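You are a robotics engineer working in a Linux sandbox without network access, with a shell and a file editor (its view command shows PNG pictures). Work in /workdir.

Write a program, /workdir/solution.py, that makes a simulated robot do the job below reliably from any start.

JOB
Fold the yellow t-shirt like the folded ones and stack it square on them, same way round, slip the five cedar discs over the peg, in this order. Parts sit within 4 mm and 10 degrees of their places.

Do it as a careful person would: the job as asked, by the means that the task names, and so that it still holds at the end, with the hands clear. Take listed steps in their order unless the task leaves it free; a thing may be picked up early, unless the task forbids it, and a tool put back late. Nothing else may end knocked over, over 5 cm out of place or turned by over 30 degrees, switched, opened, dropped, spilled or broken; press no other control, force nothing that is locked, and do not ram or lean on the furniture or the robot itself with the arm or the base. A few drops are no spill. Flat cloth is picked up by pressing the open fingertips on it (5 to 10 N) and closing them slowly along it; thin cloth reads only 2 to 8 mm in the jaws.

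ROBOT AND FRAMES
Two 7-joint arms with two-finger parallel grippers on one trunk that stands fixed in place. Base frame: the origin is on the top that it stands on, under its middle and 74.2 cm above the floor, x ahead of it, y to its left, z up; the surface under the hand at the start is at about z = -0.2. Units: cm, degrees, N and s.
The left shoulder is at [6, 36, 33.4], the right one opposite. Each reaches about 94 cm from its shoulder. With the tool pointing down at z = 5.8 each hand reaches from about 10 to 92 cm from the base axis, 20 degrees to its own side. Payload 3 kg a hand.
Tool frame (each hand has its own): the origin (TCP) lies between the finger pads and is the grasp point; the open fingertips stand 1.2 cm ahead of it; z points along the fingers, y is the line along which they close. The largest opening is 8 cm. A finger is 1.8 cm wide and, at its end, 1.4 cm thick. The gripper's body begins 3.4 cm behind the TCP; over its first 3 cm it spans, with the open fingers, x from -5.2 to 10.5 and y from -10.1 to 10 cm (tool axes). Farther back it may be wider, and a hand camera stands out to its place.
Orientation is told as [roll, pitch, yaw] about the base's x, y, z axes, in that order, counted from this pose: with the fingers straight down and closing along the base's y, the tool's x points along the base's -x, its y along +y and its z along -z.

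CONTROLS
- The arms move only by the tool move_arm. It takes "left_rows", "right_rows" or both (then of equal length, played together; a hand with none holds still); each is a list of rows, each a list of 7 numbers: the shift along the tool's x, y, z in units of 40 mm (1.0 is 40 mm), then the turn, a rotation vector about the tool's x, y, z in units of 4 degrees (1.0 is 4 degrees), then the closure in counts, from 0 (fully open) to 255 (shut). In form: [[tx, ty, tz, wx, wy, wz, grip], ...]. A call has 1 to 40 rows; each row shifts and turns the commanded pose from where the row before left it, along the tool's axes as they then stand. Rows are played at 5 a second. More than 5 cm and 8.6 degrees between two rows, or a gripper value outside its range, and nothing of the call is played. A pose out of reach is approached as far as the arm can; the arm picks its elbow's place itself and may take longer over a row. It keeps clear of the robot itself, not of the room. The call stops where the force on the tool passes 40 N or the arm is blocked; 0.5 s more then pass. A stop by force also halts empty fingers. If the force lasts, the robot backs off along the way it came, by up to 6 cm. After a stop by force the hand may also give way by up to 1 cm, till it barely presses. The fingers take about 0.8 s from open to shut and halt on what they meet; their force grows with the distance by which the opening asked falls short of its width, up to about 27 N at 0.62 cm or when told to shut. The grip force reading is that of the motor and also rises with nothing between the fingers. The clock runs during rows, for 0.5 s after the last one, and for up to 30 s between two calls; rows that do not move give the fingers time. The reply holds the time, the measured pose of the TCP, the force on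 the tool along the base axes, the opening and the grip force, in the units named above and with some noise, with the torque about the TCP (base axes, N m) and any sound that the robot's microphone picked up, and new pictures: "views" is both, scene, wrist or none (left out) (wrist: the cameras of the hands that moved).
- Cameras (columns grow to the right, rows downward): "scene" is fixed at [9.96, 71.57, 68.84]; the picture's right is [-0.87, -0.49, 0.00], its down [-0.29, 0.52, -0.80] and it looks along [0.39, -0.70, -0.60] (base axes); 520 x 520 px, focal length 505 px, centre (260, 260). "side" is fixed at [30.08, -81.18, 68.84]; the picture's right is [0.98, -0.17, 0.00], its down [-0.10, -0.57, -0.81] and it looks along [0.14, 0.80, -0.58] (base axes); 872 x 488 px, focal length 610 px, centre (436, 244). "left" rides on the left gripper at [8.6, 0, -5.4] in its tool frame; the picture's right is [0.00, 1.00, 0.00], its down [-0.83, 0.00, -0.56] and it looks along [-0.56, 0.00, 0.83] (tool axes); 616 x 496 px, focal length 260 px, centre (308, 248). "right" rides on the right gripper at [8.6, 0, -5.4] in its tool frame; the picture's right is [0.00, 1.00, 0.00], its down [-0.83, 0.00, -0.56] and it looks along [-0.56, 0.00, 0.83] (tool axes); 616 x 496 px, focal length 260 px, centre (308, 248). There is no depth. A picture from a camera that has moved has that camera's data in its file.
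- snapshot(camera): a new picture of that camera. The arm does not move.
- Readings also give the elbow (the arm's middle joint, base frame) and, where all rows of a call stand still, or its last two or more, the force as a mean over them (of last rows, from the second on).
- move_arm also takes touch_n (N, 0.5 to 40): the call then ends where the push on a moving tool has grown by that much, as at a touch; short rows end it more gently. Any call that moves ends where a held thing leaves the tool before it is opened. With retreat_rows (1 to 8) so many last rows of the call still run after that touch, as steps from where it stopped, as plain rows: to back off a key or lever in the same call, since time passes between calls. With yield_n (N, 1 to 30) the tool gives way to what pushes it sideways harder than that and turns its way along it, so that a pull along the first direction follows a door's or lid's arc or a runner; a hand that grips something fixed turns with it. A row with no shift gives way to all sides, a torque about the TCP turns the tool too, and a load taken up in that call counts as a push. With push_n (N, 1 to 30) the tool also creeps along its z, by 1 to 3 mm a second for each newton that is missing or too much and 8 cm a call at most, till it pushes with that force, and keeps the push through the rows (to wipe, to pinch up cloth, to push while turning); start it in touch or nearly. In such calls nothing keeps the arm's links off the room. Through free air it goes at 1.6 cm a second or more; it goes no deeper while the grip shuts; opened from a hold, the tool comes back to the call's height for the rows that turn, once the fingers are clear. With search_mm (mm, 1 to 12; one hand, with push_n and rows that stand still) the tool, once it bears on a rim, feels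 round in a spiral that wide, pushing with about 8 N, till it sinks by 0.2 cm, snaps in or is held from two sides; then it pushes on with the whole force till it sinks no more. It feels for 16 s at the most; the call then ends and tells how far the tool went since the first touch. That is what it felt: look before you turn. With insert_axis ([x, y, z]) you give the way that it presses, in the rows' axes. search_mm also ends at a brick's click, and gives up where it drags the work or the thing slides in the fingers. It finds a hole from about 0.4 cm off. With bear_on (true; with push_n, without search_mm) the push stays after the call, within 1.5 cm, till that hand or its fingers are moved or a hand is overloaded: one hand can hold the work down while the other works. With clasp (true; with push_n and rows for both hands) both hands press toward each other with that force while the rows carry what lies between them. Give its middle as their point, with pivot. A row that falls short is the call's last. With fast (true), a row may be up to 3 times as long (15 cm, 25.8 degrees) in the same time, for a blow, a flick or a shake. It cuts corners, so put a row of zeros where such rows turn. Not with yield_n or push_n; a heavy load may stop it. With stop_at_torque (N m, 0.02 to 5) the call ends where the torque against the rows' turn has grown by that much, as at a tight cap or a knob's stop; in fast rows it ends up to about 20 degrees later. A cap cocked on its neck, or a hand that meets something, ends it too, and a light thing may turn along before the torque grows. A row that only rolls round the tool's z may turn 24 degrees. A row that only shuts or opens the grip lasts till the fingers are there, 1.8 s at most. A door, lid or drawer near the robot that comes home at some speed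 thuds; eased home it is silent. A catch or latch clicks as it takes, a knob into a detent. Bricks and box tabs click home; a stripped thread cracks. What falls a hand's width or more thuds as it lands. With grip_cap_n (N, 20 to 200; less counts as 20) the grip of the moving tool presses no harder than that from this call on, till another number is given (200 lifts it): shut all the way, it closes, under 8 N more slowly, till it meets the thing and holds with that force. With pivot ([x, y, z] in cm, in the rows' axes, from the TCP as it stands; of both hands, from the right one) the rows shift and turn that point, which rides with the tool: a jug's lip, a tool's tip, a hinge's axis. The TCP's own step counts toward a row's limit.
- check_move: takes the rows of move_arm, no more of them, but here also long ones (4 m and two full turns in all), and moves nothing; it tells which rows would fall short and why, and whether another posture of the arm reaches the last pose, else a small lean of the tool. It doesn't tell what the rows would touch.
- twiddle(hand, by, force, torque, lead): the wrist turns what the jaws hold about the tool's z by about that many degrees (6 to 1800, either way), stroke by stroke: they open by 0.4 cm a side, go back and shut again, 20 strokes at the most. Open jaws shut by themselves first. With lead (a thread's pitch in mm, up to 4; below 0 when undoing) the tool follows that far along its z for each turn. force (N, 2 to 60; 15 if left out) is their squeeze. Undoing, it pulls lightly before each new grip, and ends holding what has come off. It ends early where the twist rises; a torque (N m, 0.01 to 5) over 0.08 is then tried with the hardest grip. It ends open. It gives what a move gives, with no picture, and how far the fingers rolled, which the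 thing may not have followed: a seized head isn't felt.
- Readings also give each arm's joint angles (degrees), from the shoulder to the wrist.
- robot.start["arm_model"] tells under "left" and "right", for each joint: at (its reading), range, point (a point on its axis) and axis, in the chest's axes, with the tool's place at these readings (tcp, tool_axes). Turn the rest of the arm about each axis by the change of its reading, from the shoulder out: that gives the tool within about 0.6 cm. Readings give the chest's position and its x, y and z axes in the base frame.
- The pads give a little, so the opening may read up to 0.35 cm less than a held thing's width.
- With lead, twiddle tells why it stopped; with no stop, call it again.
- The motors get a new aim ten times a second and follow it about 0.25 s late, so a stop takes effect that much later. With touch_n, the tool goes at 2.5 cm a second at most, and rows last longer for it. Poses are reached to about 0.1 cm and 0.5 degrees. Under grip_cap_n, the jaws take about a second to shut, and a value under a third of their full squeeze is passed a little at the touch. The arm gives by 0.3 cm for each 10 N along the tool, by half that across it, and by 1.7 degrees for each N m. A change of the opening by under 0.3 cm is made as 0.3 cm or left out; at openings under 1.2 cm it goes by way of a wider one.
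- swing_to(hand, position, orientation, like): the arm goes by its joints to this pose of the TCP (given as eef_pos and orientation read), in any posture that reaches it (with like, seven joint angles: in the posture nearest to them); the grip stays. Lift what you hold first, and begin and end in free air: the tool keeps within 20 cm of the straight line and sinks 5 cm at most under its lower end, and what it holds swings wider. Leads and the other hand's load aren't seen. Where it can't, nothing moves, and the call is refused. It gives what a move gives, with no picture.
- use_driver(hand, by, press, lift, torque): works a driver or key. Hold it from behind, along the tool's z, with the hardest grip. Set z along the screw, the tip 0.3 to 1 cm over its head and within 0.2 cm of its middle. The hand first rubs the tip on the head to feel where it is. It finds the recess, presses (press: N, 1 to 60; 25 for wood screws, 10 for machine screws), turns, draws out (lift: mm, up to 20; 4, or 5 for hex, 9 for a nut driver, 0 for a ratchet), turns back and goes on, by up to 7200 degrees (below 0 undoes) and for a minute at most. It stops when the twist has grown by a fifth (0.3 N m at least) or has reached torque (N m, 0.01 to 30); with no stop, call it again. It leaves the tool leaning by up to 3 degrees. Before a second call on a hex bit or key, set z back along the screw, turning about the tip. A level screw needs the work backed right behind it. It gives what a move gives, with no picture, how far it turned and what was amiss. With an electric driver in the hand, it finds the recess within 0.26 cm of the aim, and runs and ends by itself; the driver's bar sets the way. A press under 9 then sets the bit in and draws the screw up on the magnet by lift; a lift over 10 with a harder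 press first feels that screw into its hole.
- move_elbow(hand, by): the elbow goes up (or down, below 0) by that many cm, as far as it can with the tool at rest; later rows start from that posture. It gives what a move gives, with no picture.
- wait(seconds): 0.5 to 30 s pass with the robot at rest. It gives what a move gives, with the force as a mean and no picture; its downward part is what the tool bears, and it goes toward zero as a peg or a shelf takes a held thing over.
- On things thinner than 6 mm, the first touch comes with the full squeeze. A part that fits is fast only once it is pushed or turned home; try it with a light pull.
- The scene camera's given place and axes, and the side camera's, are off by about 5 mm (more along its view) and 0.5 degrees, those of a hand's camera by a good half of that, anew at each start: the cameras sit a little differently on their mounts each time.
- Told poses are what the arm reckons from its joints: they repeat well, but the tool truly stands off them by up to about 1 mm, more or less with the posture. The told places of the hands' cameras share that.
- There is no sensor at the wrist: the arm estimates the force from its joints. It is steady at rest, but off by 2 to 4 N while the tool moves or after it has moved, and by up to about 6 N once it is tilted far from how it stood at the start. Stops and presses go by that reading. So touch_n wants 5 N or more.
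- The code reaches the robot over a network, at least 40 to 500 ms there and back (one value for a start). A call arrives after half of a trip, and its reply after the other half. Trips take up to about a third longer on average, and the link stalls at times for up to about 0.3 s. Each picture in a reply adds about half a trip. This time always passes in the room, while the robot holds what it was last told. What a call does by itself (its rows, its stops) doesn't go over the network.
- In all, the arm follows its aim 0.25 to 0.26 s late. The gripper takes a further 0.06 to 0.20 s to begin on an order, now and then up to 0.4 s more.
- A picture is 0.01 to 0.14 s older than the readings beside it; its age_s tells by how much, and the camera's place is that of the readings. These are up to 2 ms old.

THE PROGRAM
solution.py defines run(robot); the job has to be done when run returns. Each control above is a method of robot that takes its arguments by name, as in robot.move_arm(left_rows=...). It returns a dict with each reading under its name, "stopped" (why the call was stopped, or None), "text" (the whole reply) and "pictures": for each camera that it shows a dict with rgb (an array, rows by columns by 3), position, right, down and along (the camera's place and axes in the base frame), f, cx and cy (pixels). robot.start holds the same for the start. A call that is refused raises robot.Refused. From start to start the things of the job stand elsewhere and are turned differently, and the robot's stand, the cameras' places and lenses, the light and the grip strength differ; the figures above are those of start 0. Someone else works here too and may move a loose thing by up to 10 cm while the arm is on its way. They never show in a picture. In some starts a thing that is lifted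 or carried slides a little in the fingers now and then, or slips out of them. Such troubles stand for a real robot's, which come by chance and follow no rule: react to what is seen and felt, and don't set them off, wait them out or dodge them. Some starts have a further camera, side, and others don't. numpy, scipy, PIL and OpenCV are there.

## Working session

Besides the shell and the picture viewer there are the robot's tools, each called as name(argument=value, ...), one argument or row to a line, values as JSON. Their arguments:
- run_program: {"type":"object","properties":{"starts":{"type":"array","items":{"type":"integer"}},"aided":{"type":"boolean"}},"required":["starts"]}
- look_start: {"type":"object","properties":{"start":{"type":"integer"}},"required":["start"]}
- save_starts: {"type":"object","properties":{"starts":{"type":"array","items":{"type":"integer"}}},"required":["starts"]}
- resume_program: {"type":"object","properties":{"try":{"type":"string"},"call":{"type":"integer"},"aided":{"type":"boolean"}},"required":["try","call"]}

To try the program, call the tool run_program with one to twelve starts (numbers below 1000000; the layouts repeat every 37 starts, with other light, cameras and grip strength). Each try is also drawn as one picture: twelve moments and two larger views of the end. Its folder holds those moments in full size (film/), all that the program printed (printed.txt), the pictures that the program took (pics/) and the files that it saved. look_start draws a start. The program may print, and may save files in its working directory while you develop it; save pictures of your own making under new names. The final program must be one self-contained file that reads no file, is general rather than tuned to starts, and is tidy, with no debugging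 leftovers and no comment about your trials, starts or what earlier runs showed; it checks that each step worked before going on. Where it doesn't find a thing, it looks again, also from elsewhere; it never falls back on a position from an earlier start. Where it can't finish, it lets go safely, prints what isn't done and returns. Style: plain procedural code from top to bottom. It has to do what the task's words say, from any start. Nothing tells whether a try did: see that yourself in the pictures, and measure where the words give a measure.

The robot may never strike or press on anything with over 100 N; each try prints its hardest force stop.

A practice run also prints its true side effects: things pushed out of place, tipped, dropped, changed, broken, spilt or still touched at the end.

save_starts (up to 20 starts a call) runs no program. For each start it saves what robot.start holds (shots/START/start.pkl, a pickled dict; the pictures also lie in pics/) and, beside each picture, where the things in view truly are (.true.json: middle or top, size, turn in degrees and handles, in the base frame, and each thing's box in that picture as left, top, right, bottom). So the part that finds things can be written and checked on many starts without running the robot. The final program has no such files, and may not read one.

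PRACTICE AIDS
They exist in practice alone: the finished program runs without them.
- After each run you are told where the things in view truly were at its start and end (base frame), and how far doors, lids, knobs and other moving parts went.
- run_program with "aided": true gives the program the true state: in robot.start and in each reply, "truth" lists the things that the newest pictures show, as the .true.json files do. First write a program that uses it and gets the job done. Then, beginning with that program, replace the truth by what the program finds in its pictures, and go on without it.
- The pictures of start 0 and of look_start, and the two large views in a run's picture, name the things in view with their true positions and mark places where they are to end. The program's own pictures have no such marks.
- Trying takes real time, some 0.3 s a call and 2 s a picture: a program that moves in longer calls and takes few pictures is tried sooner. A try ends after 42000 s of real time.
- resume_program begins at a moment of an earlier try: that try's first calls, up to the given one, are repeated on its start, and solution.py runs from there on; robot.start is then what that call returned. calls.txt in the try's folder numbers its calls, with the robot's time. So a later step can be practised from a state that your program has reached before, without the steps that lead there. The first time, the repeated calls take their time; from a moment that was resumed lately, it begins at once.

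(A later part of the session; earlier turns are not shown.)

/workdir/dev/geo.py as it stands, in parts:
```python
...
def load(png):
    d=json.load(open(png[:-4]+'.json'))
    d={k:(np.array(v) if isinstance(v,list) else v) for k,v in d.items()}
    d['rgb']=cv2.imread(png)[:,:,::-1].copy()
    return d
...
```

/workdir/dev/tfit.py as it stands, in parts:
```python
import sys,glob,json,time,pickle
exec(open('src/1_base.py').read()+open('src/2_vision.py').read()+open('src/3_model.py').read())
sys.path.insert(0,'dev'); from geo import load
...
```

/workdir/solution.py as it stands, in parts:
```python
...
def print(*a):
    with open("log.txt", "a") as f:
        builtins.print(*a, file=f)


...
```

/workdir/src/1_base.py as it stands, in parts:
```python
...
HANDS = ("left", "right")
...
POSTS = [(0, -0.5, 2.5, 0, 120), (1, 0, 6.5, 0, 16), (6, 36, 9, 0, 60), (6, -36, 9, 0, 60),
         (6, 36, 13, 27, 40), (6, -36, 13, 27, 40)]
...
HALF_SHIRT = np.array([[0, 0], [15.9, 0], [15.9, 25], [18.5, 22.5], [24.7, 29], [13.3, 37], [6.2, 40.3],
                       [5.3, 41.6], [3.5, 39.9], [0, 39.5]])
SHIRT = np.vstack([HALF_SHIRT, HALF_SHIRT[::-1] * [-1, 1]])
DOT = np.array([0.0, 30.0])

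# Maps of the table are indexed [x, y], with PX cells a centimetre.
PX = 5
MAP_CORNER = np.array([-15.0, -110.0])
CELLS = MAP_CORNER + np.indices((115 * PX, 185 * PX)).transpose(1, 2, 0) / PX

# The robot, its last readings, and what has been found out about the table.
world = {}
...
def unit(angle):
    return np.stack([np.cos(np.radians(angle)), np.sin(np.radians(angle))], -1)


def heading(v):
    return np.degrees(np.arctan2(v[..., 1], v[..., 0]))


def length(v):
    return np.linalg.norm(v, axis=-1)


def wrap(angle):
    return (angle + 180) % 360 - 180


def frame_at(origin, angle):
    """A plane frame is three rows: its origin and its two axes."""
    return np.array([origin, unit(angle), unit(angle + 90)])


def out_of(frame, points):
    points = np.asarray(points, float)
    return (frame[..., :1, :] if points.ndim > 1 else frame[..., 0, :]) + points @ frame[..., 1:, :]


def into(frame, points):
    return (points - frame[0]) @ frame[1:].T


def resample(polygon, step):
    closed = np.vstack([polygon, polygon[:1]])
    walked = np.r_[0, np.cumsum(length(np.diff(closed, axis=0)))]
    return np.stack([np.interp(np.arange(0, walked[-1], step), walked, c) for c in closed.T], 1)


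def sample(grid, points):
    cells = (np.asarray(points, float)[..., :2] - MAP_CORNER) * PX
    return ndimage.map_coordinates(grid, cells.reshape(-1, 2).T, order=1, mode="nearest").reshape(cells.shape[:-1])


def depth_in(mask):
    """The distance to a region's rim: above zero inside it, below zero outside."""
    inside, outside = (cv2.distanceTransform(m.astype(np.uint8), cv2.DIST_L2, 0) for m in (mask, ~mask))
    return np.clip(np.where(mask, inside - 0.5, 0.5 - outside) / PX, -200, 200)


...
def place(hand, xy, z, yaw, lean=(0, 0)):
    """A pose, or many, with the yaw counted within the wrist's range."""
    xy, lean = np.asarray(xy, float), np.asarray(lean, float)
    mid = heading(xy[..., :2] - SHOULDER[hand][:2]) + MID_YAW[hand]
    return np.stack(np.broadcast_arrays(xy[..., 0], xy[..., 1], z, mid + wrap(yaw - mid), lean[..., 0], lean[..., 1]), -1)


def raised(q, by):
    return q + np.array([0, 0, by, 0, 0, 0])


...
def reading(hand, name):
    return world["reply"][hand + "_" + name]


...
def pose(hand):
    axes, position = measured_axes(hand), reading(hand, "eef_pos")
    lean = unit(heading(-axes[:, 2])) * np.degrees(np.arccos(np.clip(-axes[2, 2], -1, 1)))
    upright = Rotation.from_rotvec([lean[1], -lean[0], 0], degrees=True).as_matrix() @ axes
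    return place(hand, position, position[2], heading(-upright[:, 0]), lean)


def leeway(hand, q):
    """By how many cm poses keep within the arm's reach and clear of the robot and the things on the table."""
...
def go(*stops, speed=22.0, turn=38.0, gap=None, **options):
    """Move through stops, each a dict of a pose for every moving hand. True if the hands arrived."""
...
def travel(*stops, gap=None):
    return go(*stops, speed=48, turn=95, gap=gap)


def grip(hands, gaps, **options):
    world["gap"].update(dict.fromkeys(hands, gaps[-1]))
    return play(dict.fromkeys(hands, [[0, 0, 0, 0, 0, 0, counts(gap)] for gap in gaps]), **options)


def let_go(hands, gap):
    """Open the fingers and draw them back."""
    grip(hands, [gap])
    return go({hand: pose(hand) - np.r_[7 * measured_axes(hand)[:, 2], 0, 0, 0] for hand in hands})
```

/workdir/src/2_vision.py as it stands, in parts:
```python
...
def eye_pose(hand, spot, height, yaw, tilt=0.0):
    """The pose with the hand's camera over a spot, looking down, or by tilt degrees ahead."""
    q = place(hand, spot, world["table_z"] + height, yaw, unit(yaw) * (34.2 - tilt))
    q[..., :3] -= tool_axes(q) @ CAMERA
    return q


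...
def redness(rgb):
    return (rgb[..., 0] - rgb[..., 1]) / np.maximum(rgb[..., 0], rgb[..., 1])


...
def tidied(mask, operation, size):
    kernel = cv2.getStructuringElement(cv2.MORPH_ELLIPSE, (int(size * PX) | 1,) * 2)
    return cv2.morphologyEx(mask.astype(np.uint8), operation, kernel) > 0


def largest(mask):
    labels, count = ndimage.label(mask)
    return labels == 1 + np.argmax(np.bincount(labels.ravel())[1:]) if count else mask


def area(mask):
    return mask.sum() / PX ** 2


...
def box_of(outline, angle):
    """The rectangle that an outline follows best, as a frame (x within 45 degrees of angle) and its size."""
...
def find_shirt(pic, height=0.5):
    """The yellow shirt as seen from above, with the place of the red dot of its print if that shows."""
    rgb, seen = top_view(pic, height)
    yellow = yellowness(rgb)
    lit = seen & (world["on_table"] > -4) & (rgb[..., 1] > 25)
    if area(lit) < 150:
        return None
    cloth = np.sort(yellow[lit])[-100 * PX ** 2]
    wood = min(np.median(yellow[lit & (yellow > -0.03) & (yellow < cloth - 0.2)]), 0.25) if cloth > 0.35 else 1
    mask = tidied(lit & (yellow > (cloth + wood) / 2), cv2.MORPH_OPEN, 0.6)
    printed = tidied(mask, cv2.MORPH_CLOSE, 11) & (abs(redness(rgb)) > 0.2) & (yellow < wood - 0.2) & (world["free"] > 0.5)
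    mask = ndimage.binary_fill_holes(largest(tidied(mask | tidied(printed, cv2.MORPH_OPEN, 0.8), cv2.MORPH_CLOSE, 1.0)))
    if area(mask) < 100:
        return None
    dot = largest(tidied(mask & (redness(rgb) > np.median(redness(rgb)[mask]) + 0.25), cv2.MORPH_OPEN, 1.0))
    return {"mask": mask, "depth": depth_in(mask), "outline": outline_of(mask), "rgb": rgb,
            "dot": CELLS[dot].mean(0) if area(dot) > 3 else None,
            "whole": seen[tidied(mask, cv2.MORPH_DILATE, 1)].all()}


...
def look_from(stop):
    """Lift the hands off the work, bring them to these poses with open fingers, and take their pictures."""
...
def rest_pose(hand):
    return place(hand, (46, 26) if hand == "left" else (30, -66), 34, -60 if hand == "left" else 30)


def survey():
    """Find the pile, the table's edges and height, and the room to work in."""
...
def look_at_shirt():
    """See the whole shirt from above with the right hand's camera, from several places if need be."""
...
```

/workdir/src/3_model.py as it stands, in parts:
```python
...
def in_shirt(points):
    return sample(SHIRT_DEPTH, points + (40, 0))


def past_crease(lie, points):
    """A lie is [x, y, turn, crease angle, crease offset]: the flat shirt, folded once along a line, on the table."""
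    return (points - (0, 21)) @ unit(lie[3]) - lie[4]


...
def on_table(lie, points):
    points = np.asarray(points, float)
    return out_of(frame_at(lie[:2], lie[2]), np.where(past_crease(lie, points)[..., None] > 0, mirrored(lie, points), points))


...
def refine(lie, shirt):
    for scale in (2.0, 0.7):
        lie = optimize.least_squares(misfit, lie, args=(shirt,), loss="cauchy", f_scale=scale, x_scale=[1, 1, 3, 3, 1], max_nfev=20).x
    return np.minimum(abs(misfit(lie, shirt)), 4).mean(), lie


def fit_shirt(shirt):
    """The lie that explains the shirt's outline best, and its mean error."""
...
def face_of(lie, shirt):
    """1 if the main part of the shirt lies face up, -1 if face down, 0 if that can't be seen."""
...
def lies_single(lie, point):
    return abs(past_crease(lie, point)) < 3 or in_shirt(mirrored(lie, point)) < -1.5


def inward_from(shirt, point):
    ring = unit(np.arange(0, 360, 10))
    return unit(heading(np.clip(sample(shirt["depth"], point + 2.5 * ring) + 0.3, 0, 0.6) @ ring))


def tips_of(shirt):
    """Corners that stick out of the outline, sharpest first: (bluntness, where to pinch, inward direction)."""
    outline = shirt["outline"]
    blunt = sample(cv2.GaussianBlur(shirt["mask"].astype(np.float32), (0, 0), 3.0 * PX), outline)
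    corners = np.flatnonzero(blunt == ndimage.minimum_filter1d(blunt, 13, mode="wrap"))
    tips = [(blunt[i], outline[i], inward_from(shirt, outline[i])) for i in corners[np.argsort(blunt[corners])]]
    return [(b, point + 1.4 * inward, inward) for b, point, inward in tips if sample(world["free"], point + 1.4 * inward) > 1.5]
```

View /workdir/view/a.jpg

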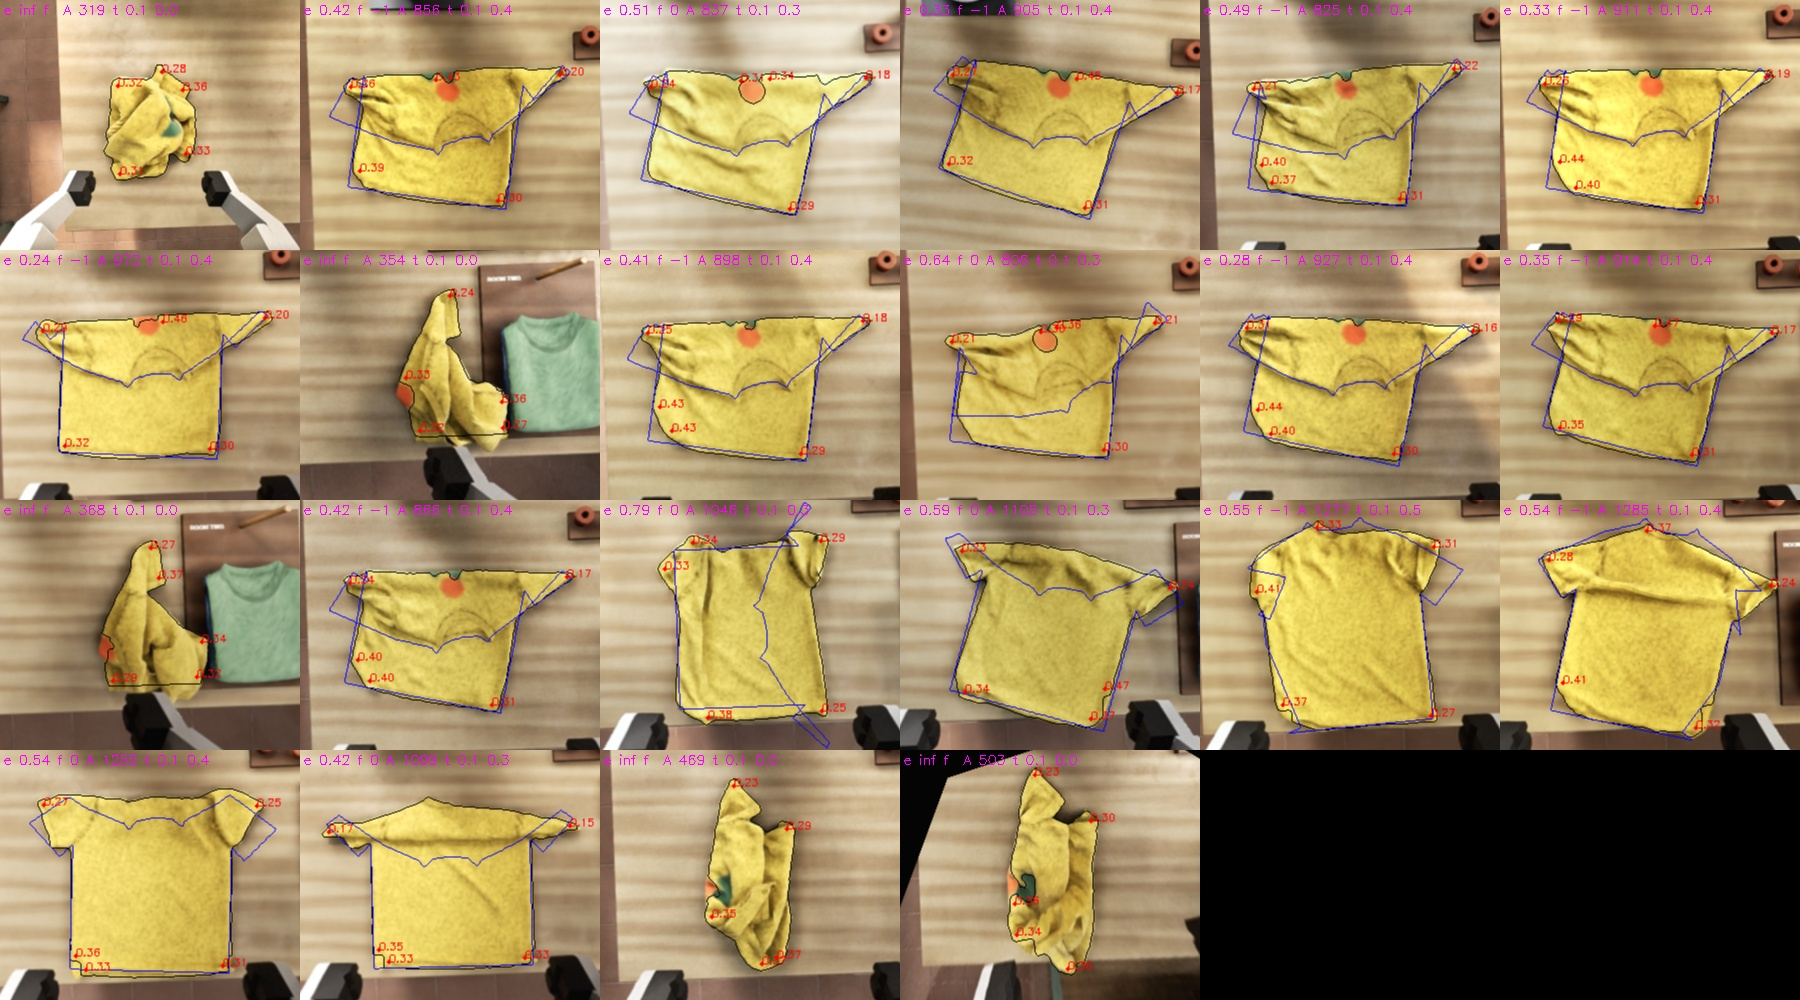

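```bash
cd /workdir; python3 - <<'E'
s=open('src/2_vision.py').read()
old=s[s.index('    printed = tidied(mask'):s.index('    if area(mask) < 100')]
new='''    tint = redness(rgb) - np.median(redness(rgb)[lit])
    printed = tidied(mask, cv2.MORPH_DILATE, 5) & lit & (abs(tint) > 0.15) & (world["free"] > 1) & (rgb.max(-1) > 50)
    printed &= (tint < 0) | (rgb[..., 0] > 0.7 * np.median(rgb[..., 0][lit]))
    mask = ndimage.binary_fill_holes(largest(tidied(mask | tidied(printed, cv2.MORPH_OPEN, 0.6), cv2.MORPH_CLOSE, 1.4)))
'''
open('src/2_vision.py','w').write(s.replace(old,new))
E
cat > src/4_plan.py <<'E'


# ---------------------------------------------------------------- planning holds and lays

def pair(left, right, height, roll=(0, 0)):
    """Both hands' poses at two points, with the cameras outward and the wrists leaning apart, and their leeway."""
    line, width = heading(left - right), length(left - right)
    stop, room = {}, [(112 - abs(wrap(line - 90))) / 6, width - 11]
    for hand, point, outward in (("left", left, line), ("right", right, line + 180)):
        leans = (10, 20, 0, -12)
        poses = np.array([place(hand, point, world["table_z"] + height, outward + 180, roll + lean * unit(outward)) for lean in leans])
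        rooms = np.minimum(leeway(hand, poses), [width - least for least in (22, 0, 28, 38)])
        best = np.argmax(np.minimum(rooms, 3.5), axis=0)[None]
        stop[hand] = np.take_along_axis(poses, best[..., None], 0)[0]
        room.append(np.take_along_axis(rooms, best, 0)[0])
    return stop, np.min(room, axis=0)


def left_first(a, b):
    return abs(wrap(heading(a - b) - 95)) < 90


def pinch_room(a, b):
    first = left_first(a, b)[..., None]
    room = pair(np.where(first, a, b), np.where(first, b, a), PINCH_Z)[1]
    return np.min([room, 2 * sample(world["free"], a) - 3, 2 * sample(world["free"], b) - 3], axis=0)


def strain(room):
    return np.maximum(0, 3 - room) ** 2


def placements(shape, lines):
    """Frames (origin, toward the left hand, toward the trailing cloth) in which a shape lies on bare table, and their cost."""
    x, y, line, side = (g.ravel() for g in np.meshgrid(np.arange(-16, 11, 2), np.arange(-16, 17, 2), lines, (-90, 90)))
    frames = np.stack([out_of(world["work"], np.c_[x, y]), unit(line), unit(line + side)], 1)
    frames[:, 0] = out_of(frames, -(shape.min(0) + shape.max(0)) / 2)
    cost = 8 * np.mean(np.maximum(0, 1.5 - sample(world["free"], out_of(frames, shape))) ** 2, axis=1)
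    keep = cost < cost.min() + 25
    return frames[keep], (cost + 0.02 * np.hypot(x, y))[keep]


def lay_stop(frames, width, behind, height, roll=0):
    ends = [out_of(frames, (side * width / 2, behind)) for side in (1, -1)]
    return pair(*ends, height, -roll * frames[..., 2, :])


def plan_lay(held, face, then):
    """Where to lay the shirt down when the hands hold these two points of it (left, right).

    face is 1 if the flat shirt's u and v are counted as seen from its front, -1 if from its back, and 0 if
    either side may end up on top. then(lands) gives the cost of the steps that follow, from where points land."""
    width = length(held[0] - held[1])
    hold = frame_at(held.mean(0), heading(held[0] - held[1]))
    hold[2] *= np.sign(into(hold, np.array([0, 21.0]))[1])

    def hanging(points):
        along, down = np.moveaxis(into(hold, np.asarray(points, float)), -1, 0)
        return np.stack([along, abs(down) - 1], -1)

    shape = hanging(SHIRT_RIM[::2])
    drop = shape[:, 1].max() + 1
    frames, cost = placements(shape, np.arange(30, 151, 10))
    cost = cost + 30 * (face * np.linalg.det(frames[:, 1:]) * np.linalg.det(hold[1:]) < 0)
    room = np.minimum(lay_stop(frames, width, 0, LAY_Z, ROLL)[1], lay_stop(frames, width, 0, LAY_Z + 7, ROLL)[1])
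    order = np.argsort(cost + 3 * strain(room))[:1500]
    frames, cost, room = frames[order], cost[order], room[order]
    cost = cost + then(lambda point: out_of(frames, hanging(point)))
    plans = []
    for short in (-3, 0, 3, 6, 9):
        rooms = np.minimum(room, lay_stop(frames, width + 2, drop - short, drop + 4)[1])
        costs = cost + 3 * strain(rooms) + 1000 * (rooms < 0) + 0.12 * (short + 3) ** 2
        best = np.argmin(costs)
        plans.append({"cost": costs[best], "frame": frames[best], "width": width, "drop": drop, "run": drop - short})
    return min(plans, key=lambda plan: plan["cost"])


def side_of(name, side):
    return LANDMARKS[name] * (side, 1)


def crease_ends(side):
    u = world["pile"]["size"][1] / 2
    return np.array([[side * u, 1.3], [side * u, np.interp(u, *HALF_SHIRT[[6, 5]].T) - 1.3]])


def cross_ends():
    """Where the left and the right hand lift the shirt once its sides are folded."""
    depth, width = world["pile"]["size"]
    return np.array([[side * (width / 2 - 1.6), SHIRT[:, 1].max() - depth - 0.6] for side in (1, -1)])


def later_cost(step, side, lands):
    """How hard the steps after this one will be, given where the shirt's points land."""
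    def cost(a, b):
        return np.minimum(strain(pinch_room(lands(a), lands(b))), 60)

    if step == "sleeves":
        return np.minimum(*[cost(side_of("hem", s), side_of("sleeve", -s))
                            + 20 * ~left_first(lands(side_of("hem", s)), lands(side_of("sleeve", -s))) for s in (1, -1)])
    if step == "diagonal":
        return cost(side_of("hem", side), side_of("shoulder", side))
    if step == "edge":
        return np.minimum(cost(*crease_ends(1)), cost(*crease_ends(-1)))
    return 2 * cost(*crease_ends(-side)) + 2 * strain(pair(*map(lands, cross_ends()), PINCH_Z)[1])


def pinch_spot(shirt, lie, point, inward=None):
    """Where to pinch a point of the shirt's rim, and how far the outline misses it there."""
    ring = unit(np.arange(0, 360, 10))
    if inward is None:
        inward = unit(heading((in_shirt(point + 2.5 * ring) > 0) @ ring))
        expected, within = on_table(lie, [point, point + inward])
        found = shirt["outline"][np.argmin(length(shirt["outline"] - (expected + 4 * (expected - within))))]
        return found + 1.5 * inward_from(shirt, found), length(found - expected)
    steps = np.arange(-4, 8, 0.2)
    line = on_table(lie, point + steps[:, None] * inward)
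    first = np.argmax(sample(shirt["depth"], line) > 1.2)
    return line[first], abs(steps[first])


def holds_on(shirt, lie):
    """The two-handed holds that this lie offers, each a step on the way to the first side fold."""
    face = face_of(lie, shirt)
    choices = [("sleeves", 1, [side_of("sleeve", 1), side_of("sleeve", -1)])]
    for side in (1, -1):
        choices += [("diagonal", side, [side_of("hem", side), side_of("sleeve", -side)]),
                    ("edge", side, [side_of("hem", side), side_of("shoulder", side)])]
        if face == 1 and all(past_crease(lie, crease_ends(side)) < -3):
            choices.append(("crease", side, crease_ends(side)))
    holds = []
    for step, side, held in choices:
        inward = np.array([[0, 1], [0, -1]]) if step == "crease" else [None, None]
        spots, misses = zip(*[pinch_spot(shirt, lie, point, way) for point, way in zip(held, inward)])
        room = pinch_room(*spots)
        if room < 0 or max(misses) > 3.9 or not all(lies_single(lie, point) for point in held):
            continue
        order = [0, 1] if left_first(*spots) else [1, 0]
        holds.append({"step": step, "side": side, "held": np.array(held)[order], "spots": np.array(spots)[order],
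                      "face": face * (step in ("edge", "crease")),
                      "cost": 45 * STEPS.index(step) + 2 * strain(room) + 4 * sum(np.maximum(0, np.array(misses) - 1) ** 2)})
    return sorted(holds, key=lambda hold: hold["cost"])


def best_hold(shirt, lie, last):
    best = None
    for hold in holds_on(shirt, lie):
        hold["cost"] += 40 * last.count(hold["step"])
        if best is None or hold["cost"] < best["cost"]:
            hold["lay"] = plan_lay(hold["held"], hold["face"], lambda lands: later_cost(hold["step"], hold["side"], lands))
            hold["cost"] += hold["lay"]["cost"]
            if hold["lay"]["cost"] < 1000 and (best is None or hold["cost"] < best["cost"]):
                best = hold
    return best


def hold_by_tips(shirt):
    """Two far-apart corners of a shirt whose lie isn't known."""
    tips, best = tips_of(shirt)[:6], None
    for blunt_a, a, _ in tips:
        for blunt_b, b, _ in tips:
            if length(a - b) > 33 and left_first(a, b) and pinch_room(a, b) > 0:
                cost = 60 * (blunt_a + blunt_b) - length(a - b) + strain(pinch_room(a, b))
                if best is None or cost < best["cost"]:
                    best = {"step": "tips", "spots": np.array([a, b]), "cost": cost}
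    if best:
        best["lay"] = plan_lay(np.array([side_of("hem", 1), side_of("sleeve", -1)]), 0, lambda lands: later_cost("diagonal", 1, lands))
    return best if best and best["lay"]["cost"] < 1000 else None


def plan_trail(hand):
    """Stops along which one hand trails the hanging shirt out, so that both its ends can be pinched."""
    shape = np.array([[-24, 0], [-10, 5], [-10, -5], [5, 9], [5, -9], [22, 6], [22, -6]], float)
    frames, cost = placements(shape, np.arange(30, 171, 10))
    cost = cost + sum(np.minimum(strain(pinch_room(out_of(frames, (20, t)), out_of(frames, (-22, 0)))), 30) for t in (-5, 5))
    now, way, plans = pose(hand), 1 if hand == "right" else -1, []
    for run in (48, 40, 30, 20, 10):
        line = heading(frames[:, 1])
        yaw = line + 180 * (hand == "left")
        low = place(hand, out_of(frames, (-22 * way, 0)), world["table_z"] + LAY_Z, yaw, -10 * unit(yaw))
        high = place(hand, out_of(frames, ((run - 22) * way, 0)), world["table_z"] + 53, yaw, -10 * unit(yaw))
        room = np.minimum(leeway(hand, low), leeway(hand, high))
        costs = cost + 3 * strain(room) + 1000 * (room < 0) + 2 * (48 - run)
        plans.append((costs.min(), high[np.argmin(costs)], low[np.argmin(costs)]))
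    high, low = min(plans, key=lambda plan: plan[0])[1:]
    return [{hand: q} for q in (raised(now, max(0, world["table_z"] + 30 - now[2])), high, low)]
E
cat > src/5_shirt.py <<'E'


# ---------------------------------------------------------------- handling the shirt

def has_cloth(hand):
    return world["gap"][hand] == 0 and reading(hand, "finger_gap") > 0.08


def pinch(stop, opening=3.0):
    """Press the open fingertips on the cloth and close them slowly. True if every hand has cloth."""
    above = {hand: raised(q, 13) for hand, q in stop.items()}
    if len(stop) == 2:
        apart = 4 * unit(heading(stop["left"] - stop["right"]))
        wide = {"left": above["left"] + np.r_[apart, 0, 0, 0, 0], "right": above["right"]}
        arrived = travel({"left": (2 * pose("left") + wide["left"]) / 3, "right": above["right"]}, wide, above, gap=opening)
    else:
        arrived = travel(above, gap=opening)
    if not (arrived and go(stop)):
        return False
    grip(stop, [opening] * 2 + list(np.linspace(opening, 0, 5)[1:]) + [0], push_n=7)
    return all(map(has_cloth, stop))


def carry(*stops, **options):
    return go(*stops, **options) and all(map(has_cloth, stops[0]))


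def trail_out(hand):
    """Let the shirt hang from one hand, then trail it out along the table."""
    stops = plan_trail(hand)
    other = HANDS[hand == "left"]
    if length(pose(other)[:3] - rest_pose(other)[:3]) > 2:
        look_from({other: rest_pose(other)})
    if carry(*stops[:2], speed=30, turn=60) or has_cloth(hand):
        go(stops[2])
    let_go([hand], 3)


def give_up_hold():
    """After a hold went wrong, get the shirt back onto the table and the hands off it."""
    holding = [hand for hand in HANDS if has_cloth(hand)]
    high = holding and pose(holding[-1])[2] > world["table_z"] + 6
    keep = holding[-1:] if high else []
    others = [hand for hand in HANDS if hand not in keep and world["gap"][hand] < 8]
    if others:
        let_go(others, 4)
    if keep:
        trail_out(keep[0])
    return False


def lay_stops(frame, width, run, drop, rise=0.0):
    """The way down from a hanging hold: along a slope, so that the cloth is laid behind the hands."""
    return [lay_stop(frame, width, behind, rise + height, roll)[0]
            for behind, height, roll in [(run, drop + 4, 0), (3, LAY_Z + 3, ROLL), (0, LAY_Z, ROLL)]]


def lift_and_lay(hold):
    """Pinch two points, let the shirt hang taut between them, and lay it down as planned."""
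    lay, spots = hold["lay"], hold["spots"]
    frame, run, height = lay["frame"], lay["run"], lay["drop"] + 4
    width = length(spots[0] - spots[1])
    full = lay["width"] - (0.6 if hold["step"] == "crease" else 2.8)
    width = width - 2 if hold["step"] == "tips" else min(width - 0.3, full) if hold["step"] == "crease" else full - 3
    if not (pinch(pair(*spots, PINCH_Z)[0])
            and carry(pair(*spots, 14)[0], lay_stop(frame, width, run, height)[0], speed=28, turn=55)):
        return give_up_hold()
    if width < full - 1:
        go(lay_stop(frame, full + (3 if hold["step"] == "tips" else 0.5), run, height)[0], speed=2.5, touch_n=5)
        width = length(pose("left")[:2] - pose("right")[:2]) - 0.5
    if not (all(map(has_cloth, HANDS)) and carry(*lay_stops(frame, width, run, lay["drop"]))):
        return give_up_hold()
    let_go(HANDS, 3)
    return True


def lift_by_a_tip(shirt, missed):
    """Pinch the sharpest corner of a heap, deeper after each miss, and trail the shirt out by it."""
    choices = []
    for blunt, point, inward in tips_of(shirt):
        for hand in HANDS:
            yaws = heading(inward) + np.array([0, 180, 30, -30, 60, -60])
            for lean in (0, 15, -15):
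                poses = place(hand, point + missed * inward, world["table_z"] + PINCH_Z, yaws, -lean * unit(yaws))
                costs = 100 * blunt + 3 * strain(leeway(hand, poses)) + np.arange(6) + abs(lean) / 10 + 20 * (hand == "left")
                choices.append((costs.min(), hand, poses[np.argmin(costs)]))
    if not choices:
        return False
    hand, q = min(choices, key=lambda choice: choice[0])[1:]
    if hand == "left":
        look_from({"right": rest_pose("right")})
    if not pinch({hand: q}, 3.4):
        return give_up_hold()
    trail_out(hand)
    return True


def fold_first_side():
    """Open the shirt out, hold by hold, until it lies face up with one side folded under. Gives its lie."""
    done, missed = [], 0
    while world["moves_left"] > 0:
        world["moves_left"] -= 1
        shirt = look_at_shirt()
        if shirt is None:
            return None
        error, lie = fit_shirt(shirt)
        hold = best_hold(shirt, lie, done[-3:-1]) if error < 0.75 else None
        if hold is None and done[-2:] != ["tips", "tips"]:
            hold = hold_by_tips(shirt)
        done.append(hold["step"] if hold else "trail")
        if hold is None:
            missed = 0 if lift_by_a_tip(shirt, missed) else missed + 1
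        elif lift_and_lay(hold) and hold["step"] == "crease":
            frame, side = hold["lay"]["frame"], hold["side"]
            turn = heading(frame[1]) - heading(hold["held"][0] - hold["held"][1])
            origin = out_of(frame_at(out_of(frame, (0, -1)), turn), -hold["held"].mean(0))
            return np.r_[origin, turn, 90 - 90 * side, abs(hold["held"][0, 0])]
    return None


def fold_second_side(lie):
    """Check the first fold, then lift the other side at its crease and lay it so that its flap goes under."""
    shirt = look_at_shirt()
    if shirt is None:
        return None
    side = -np.sign(unit(lie[3])[0])
    error, lie = refine(lie, shirt)
    if error > 0.9 or abs(past_crease(lie, crease_ends(-side))).max() > 2.5:
        return None
    spots = np.array([pinch_spot(shirt, lie, point, np.array([0, way]))[0] for point, way in zip(crease_ends(side), (1, -1))])
    spots = spots if left_first(*spots) else spots[::-1]
    inward = -side * unit(lie[2])
    frame = np.array([spots.mean(0) + 1.0 * inward, unit(heading(spots[0] - spots[1])), inward])
    width, strip = length(spots[0] - spots[1]) - 0.3, world["pile"]["size"][1]
    rising = [lay_stop(frame, width, behind, height)[0] for behind, height in [(1, 6), (strip / 2, strip - 3), (strip - 1, strip + 0.5)]]
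    if not (pinch(pair(*spots, PINCH_Z)[0]) and carry(*rising) and carry(*lay_stops(frame, width, strip - 2, strip - 4.5), speed=14)):
        give_up_hold()
        return None
    let_go(HANDS, 3)
    return lie[2]


def stack_on_pile(turn):
    """Check the strip, lift it across its middle, and lay it on the pile with the hem half underneath."""
    shirt = look_at_shirt()
    if shirt is None:
        return False
    strip, size = box_of(shirt["outline"], turn)
    depth, width = world["pile"]["size"]
    if abs(size[0] - width) > 4 or abs(size[1] - SHIRT[:, 1].max()) > 4:
        return False
    spots = out_of(strip, cross_ends() - (0, SHIRT[:, 1].max() - size[1] / 2))
    pile = world["pile"]["frame"]
    frame = np.array([out_of(pile, (depth / 2 - 1.0, 0.3)), pile[2], -pile[1]])
    apart = length(spots[0] - spots[1]) - 0.2
    stops = lay_stops(frame, apart, depth + 1, depth, PILE_TOP)
    if not (pinch(pair(*spots, PINCH_Z + 0.2)[0]) and carry(pair(*spots, depth + PILE_TOP + 8)[0], {h: raised(q, 4) for h, q in stops[0].items()})
            and carry(*stops, speed=14)):
        return give_up_hold()
    let_go(HANDS, 3)
    return True
E
cat > src/7_run.py <<'E'


def run(robot):
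    world.update(robot=robot, reply=robot.start, gap=dict.fromkeys(HANDS, 8), table_z=0.0, obstacles={}, moves_left=8)
    if not survey():
        print("Not done: the pile or the shirt wasn't found.")
        return
    while world["moves_left"] > 0:
        lie = fold_first_side()
        turn = None if lie is None else fold_second_side(lie)
        if turn is not None and stack_on_pile(turn):
            break
    pile = world["pile"]["frame"]
    look_from({"left": eye_pose("left", out_of(pile, (0, 0)), 42, heading(pile[1]), 6), "right": eye_pose("right", world["work"][0] - (0, 8), 50, heading(pile[1]), 10)})
    find_shirt(picture("left"), 6)
    picture("right")
E
python3 - <<'E'
s=open('/workdir/src/1_base.py').read()
s=s.replace('''DOT = np.array([0.0, 30.0])
''','''DOT = np.array([0.0, 30.0])
LANDMARKS = {"hem": HALF_SHIRT[1], "sleeve": HALF_SHIRT[4], "shoulder": HALF_SHIRT[5]}
# The two-handed holds that open a shirt out, from the last one back to the first.
STEPS = ("crease", "edge", "diagonal", "sleeves")
PINCH_Z, LAY_Z, ROLL = 1.8, 2.8, 15
PILE_TOP = 4.8
''')
open('/workdir/src/1_base.py','w').write(s)
E
cat > dev/tail.py <<'E'


# ================================================================ DEV ONLY
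import os, time, pickle, builtins, traceback
START = int(os.getcwd().split("start")[-1].split("_")[0]) if "_start" in os.getcwd() else -1
DEV = {"n": 0, "t0": time.time(), "truth": {}, "im": None}


def log(*a):
    with open("log.txt", "a") as f:
        builtins.print("[%5.1f %4d]" % (world["reply"].get("time", 0), time.time() - DEV["t0"]), *a, file=f)


def r1(v):
    return np.round(np.asarray(v, float), 1).tolist()


def after(name):
    def deco(hook):
        inner = globals().get(name)
        def outer(*a, **k):
            out = inner(*a, **k)
            try:
                hook(out, *a, **k)
            except Exception:
                log("HOOK", traceback.format_exc())
            return out
        globals()[name] = outer
    return deco


def PXL(q):
    return np.round((np.asarray(q)[..., :2] - MAP_CORNER)[..., ::-1] * PX).astype("int32")


def flush(text=None):
    if DEV["im"] is not None:
        if text:
            DEV["text"].append(text)
        c = PXL(world["work"][0] + (0, 8))
        im = cv2.getRectSubPix(DEV["im"], (470, 320), tuple(map(float, c)))[::-1, ::-1].copy()
        for i, t in enumerate(DEV["text"]):
            cv2.putText(im, t, (3, 315 - 14 * i), 0, .45, (255, 0, 0), 1)
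        cv2.imwrite("o%02d.png" % DEV["n"], im)


def picture(hand):
    r = world["robot"].snapshot(camera=hand)
    DEV["things"] = r.get("truth", [])
    for t in DEV["things"]:
        DEV["truth"][t["name"]] = t
    return r["pictures"][hand]


@after("play")
def _(out, rows, **k):
    r = world["reply"]
    extra = [l[:170] for l in r["text"].split("chest axes:")[-1].split("\n")[1:] if "so far" not in l]
    if extra or r["stopped"]:
        log("   remark:", extra, r["stopped"] if not extra else "", [reading(h, "finger_gap") for h in HANDS])


@after("go")
def _(out, *stops, **k):
    if not out and "touch_n" not in k:
        log("   GO FAILED", {h: (r1(q), r1(pose(h)), r1(leeway(h, q)), r1(reading(h, "elbow"))) for h, q in stops[-1].items()})
    if "touch_n" in k:
        log("   stretched to %.1f of %.1f" % (length(pose("left")[:2] - pose("right")[:2]), length(stops[-1]["left"][:2] - stops[-1]["right"][:2])), [reading(h, "ft_force") for h in HANDS])


@after("pinch")
def _(out, stop, *a, **k):
    log("   pinch", out, [(h, reading(h, "finger_gap"), reading(h, "finger_force"), round(pose(h)[2] - world["table_z"], 2)) for h in stop])


@after("survey")
def _(out):
    log("survey", out, "z %.2f" % world["table_z"], r1(world["pile"]["frame"][0]), r1(heading(world["pile"]["frame"][1])), r1(world["pile"]["size"]), "work", r1(world["work"][0]), r1(heading(world["work"][1])), {k: DEV["truth"].get("folded green t-shirt", {}).get(k) for k in ("centre", "yaw")}, DEV["truth"].get("washing board", {}).get("foot_top_z"))
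    pickle.dump({k: v for k, v in world.items() if k not in ("robot", "reply")}, open("world.pkl", "wb"))


@after("find_shirt")
def _(out, pic, *a):
    if out:
        DEV["n"] += 1
        im = np.clip(out["rgb"][..., ::-1], 0, 255).astype("uint8").copy()
        im[abs(world["free"]) < .11] = (0, 255, 0)
        cv2.polylines(im, [PXL(out["outline"])], True, (0, 0, 0), 1)
        t = DEV["truth"].get("yellow t-shirt")
        if t:
            for p, c in zip(t["own_corners"] + [t["neck"]], [(0, 0, 255)] * 2 + [(0, 160, 0)] * 2 + [(0, 0, 0)]):
                cv2.circle(im, tuple(map(int, PXL(p))), 3, c, -1)
        DEV.update(im=im, text=[])
        pickle.dump((pic, t), open("o%02d.pkl" % DEV["n"], "wb"))
        log("look o%02d area %d" % (DEV["n"], area(out["mask"])), "whole" if out["whole"] else "CUT", t and (t["lies_open"], round(t["top_z"] - world["table_z"], 1)))
        flush()


@after("fit_shirt")
def _(out, shirt):
    if out[1] is not None:
        cv2.polylines(DEV["im"], [PXL(on_table(out[1], resample(SHIRT, .5)))], True, (255, 0, 0), 1)
        flush("e %.2f face %d" % (out[0], face_of(out[1], shirt)))


def show_hold(out, *a):
    if out:
        for p in out["spots"]:
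            cv2.circle(DEV["im"], tuple(map(int, PXL(p))), 6, (255, 0, 255), 2)
        L = out["lay"]
        cv2.polylines(DEV["im"], [PXL(out_of(L["frame"], [(L["width"] / 2, L["run"]), (L["width"] / 2, 0), (-L["width"] / 2, 0)]))], False, (255, 255, 255), 1)
        text = "%s cost %.0f lay %.0f run %.0f/%.0f" % (out["step"], out["cost"], L["cost"], L["run"], L["drop"])
        flush(text)
        log("  ", text)


after("best_hold")(show_hold)
after("hold_by_tips")(show_hold)
for _n in ("give_up_hold", "trail_out", "fold_second_side", "stack_on_pile", "unwind"):
    after(_n)(lambda out, *a, _n=_n: log("  ", _n, out))
E
cat > dev/mk.sh <<'E'
#!/bin/sh
# usage: mk.sh [extra files]   (dev build);  mk.sh final
cd /workdir
if [ "$1" = final ]; then cat src/*.py > solution.py; else cat src/*.py dev/tail.py "$@" > solution.py; fi
python3 -c "import ast;ast.parse(open('solution.py').read())" && wc -l solution.py
E
chmod +x dev/mk.sh; dev/mk.sh
cat > dev/tplan.py <<'E'
# offline: synthetic world for each layout, walk through the ideal sequence of lays
import sys,glob,time,pickle
exec(''.join(open(f).read() for f in sorted(glob.glob('src/*.py'))))
LAY=pickle.load(open('dev/lay.pkl','rb'))
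def synth(s):
    wb=LAY[s]['washing board']; T=frame_at(wb['centre'][:2],wb['yaw']-90); c=into(T,CELLS)
    box=lambda x0,x1,y0,y1:(c[...,0]>x0)&(c[...,0]<x1)&(c[...,1]>y0)&(c[...,1]<y1)
    things=box(-17.5,17.5,-11.5,11.5)|box(-27,-20,-21.5,11)|box(0,21,16,38); stack=box(-8,16.3,-10.6,9.6)
    bare=~things
    for x,y,radius,foot,top in POSTS: bare &= (CELLS[..., 0] > x + min(radius, 9)) | (abs(CELLS[..., 1] - y) > radius)
    on=np.minimum(21.5-c[...,0],c[...,1]+73)
    world.update(table_z=0,on_table=on,free=np.minimum(on,depth_in(bare)),obstacles=dict(low=(depth_in(things),3.),pile=(depth_in(stack),5.)),work=frame_at(out_of(T,(1.5,-41.5)),wb['yaw']-90),pile=dict(frame=frame_at(out_of(T,(4.2,-.5)),wb['yaw']-89),size=np.array([22.9,18.9])))
    return T
if __name__=='__main__':
  for s in map(int,sys.argv[1:]):
    T=synth(s); t=time.time(); out=[]
    for step,held,face in [('diagonal',[side_of('hem',1),side_of('sleeve',-1)],0),('diagonal',[side_of('sleeve',-1),side_of('hem',1)],0),('edge',[side_of('hem',1),side_of('shoulder',1)],1),('edge',[side_of('hem',1),side_of('shoulder',1)],-1),('crease',crease_ends(1),1),('crease',crease_ends(-1),1)]:
        side=int(np.sign(held[0][0])) if step=='crease' else 1
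        p=plan_lay(np.array(held),face,lambda l:later_cost(step,side,l)); f=p['frame']
        out.append('%s %3d %s h%d %s r%+d'%(step[0],p['cost'],into(T,f[0]).round().astype(int),heading(f[1]),'FN' if f[2]@T[1]>0 else 'NF',p['run']-p['drop']))
    pile=world['pile']['frame']; frame = np.array([out_of(pile, (10.5, 0.3)), pile[2], -pile[1]])
    print(s,' | '.join(out),'pile %.1f %.1f'%(lay_stop(frame,15.5,0,7.6,15)[1],lay_stop(frame,15.5,24,32,0)[1]),'%.0fs'%(time.time()-t))
E
python3 dev/tplan.py 0 7 9 13 14 17 24 25 28 29 32 33 35
```

```text
999 solution.py
0 d   0 [-15 -49] h119 FN r+3 | d   0 [ 15 -41] h100 NF r+3 | e   1 [-22 -47] h110 FN r+0 | e   0 [ 17 -38] h100 NF r+3 | c   2 [-18 -46] h100 FN r+3 | c   1 [ 13 -44] h90 NF r+0 pile -1.3 4.5 2s
7 d   0 [ -9 -49] h110 FN r+3 | d   0 [ 11 -43] h100 NF r+3 | e  13 [-14 -54] h110 FN r+3 | e   0 [ 16 -45] h100 NF r+3 | c   7 [-10 -54] h100 FN r+3 | c   1 [ 19 -50] h90 NF r+0 pile 2.3 4.5 2s
9 d   8 [-10 -40] h80 FN r+3 | d  23 [ 21 -33] h80 NF r+3 | e  32 [ 19 -37] h90 NF r+0 | e   2 [ 19 -37] h90 NF r+0 | c 146 [ 18 -26] h100 NF r+0 | c  22 [ 21 -31] h90 NF r+0 pile 4.5 2.0 1s
13 d   1 [-10 -49] h90 FN r+3 | d   1 [ 19 -40] h90 NF r+0 | e  30 [ 19 -50] h90 NF r+3 | e   0 [ 19 -50] h90 NF r+3 | c  55 [ 18 -36] h110 NF r+0 | c   0 [ 19 -49] h90 NF r+3 pile 4.5 -4.5 2s
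14 d  12 [-10 -42] h70 FN r+0 | d  32 [-20 -36] h130 FN r+3 | e  50 [ 21 -34] h80 NF r+0 | e  20 [ 21 -34] h80 NF r+0 | c 240 [ 19 -29] h90 NF r+0 | c  56 [ 25 -31] h80 NF r+3 pile 4.5 0.4 1s
17 d   1 [-12 -47] h70 FN r+0 | d  33 [-19 -37] h140 FN r+3 | e  35 [ 19 -42] h80 NF r+0 | e   5 [ 19 -42] h80 NF r+0 | c 150 [ 19 -27] h90 NF r-6 | c  37 [ 23 -40] h80 NF r+3 pile 4.5 4.5 1s
24 d   9 [ -7 -39] h100 FN r+3 | d  58 [ 13 -33] h80 NF r+3 | e  18 [-16 -38] h90 FN r+0 | e  17 [ 12 -30] h90 NF r+3 | c  98 [-10 -37] h90 FN r-3 | c  46 [ 13 -30] h90 NF r+3 pile 4.5 4.5 2s
25 d   0 [-10 -48] h119 FN r+3 | d   0 [ 15 -42] h90 NF r+3 | e   1 [-16 -51] h100 FN r+3 | e   0 [ 17 -43] h100 NF r+3 | c   2 [-12 -47] h100 FN r+3 | c   1 [ 17 -45] h90 NF r+0 pile 4.5 4.5 2s
28 d   9 [ -8 -42] h80 FN r+3 | d  20 [ 19 -33] h80 NF r+3 | e  31 [-14 -45] h80 FN r-9 | e   6 [ 13 -43] h80 NF r+0 | c 133 [ -8 -36] h100 FN r+3 | c  24 [ 21 -29] h90 NF r+3 pile 4.5 4.5 2s
29 d   9 [ -1 -42] h110 FN r+3 | d  15 [-13 -63] h140 FN r+3 | e  40 [ -1 -32] h130 NF r+3 | e  10 [ -1 -32] h130 NF r+3 | c 109 [  2 -22] h130 NF r-9 | c  52 [ 13 -34] h100 NF r-9 pile 4.5 4.5 2s
32 d  10 [-10 -39] h80 FN r+0 | d  17 [ 19 -32] h80 NF r+0 | e  37 [ 15 -36] h90 NF r+0 | e   7 [ 15 -36] h90 NF r+0 | c  96 [ -6 -37] h90 FN r-3 | c  14 [ 19 -32] h90 NF r+3 pile 4.5 2.6 2s
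33 d   0 [-15 -47] h119 FN r+3 | d   0 [ 15 -43] h90 NF r+3 | e   2 [-22 -55] h119 FN r+0 | e   0 [ 17 -41] h100 NF r+3 | c   2 [-16 -48] h100 FN r+3 | c   0 [ 15 -44] h90 NF r+3 pile -4.1 4.5 2s
35 d   0 [-18 -44] h130 FN r+3 | d   0 [ 11 -40] h100 NF r+3 | e   0 [-28 -42] h100 FN r+3 | e   0 [ 11 -44] h100 NF r+3 | c   2 [-22 -42] h100 FN r+3 | c   0 [  1 -48] h90 NF r+3 pile 2.2 4.5 2s
```

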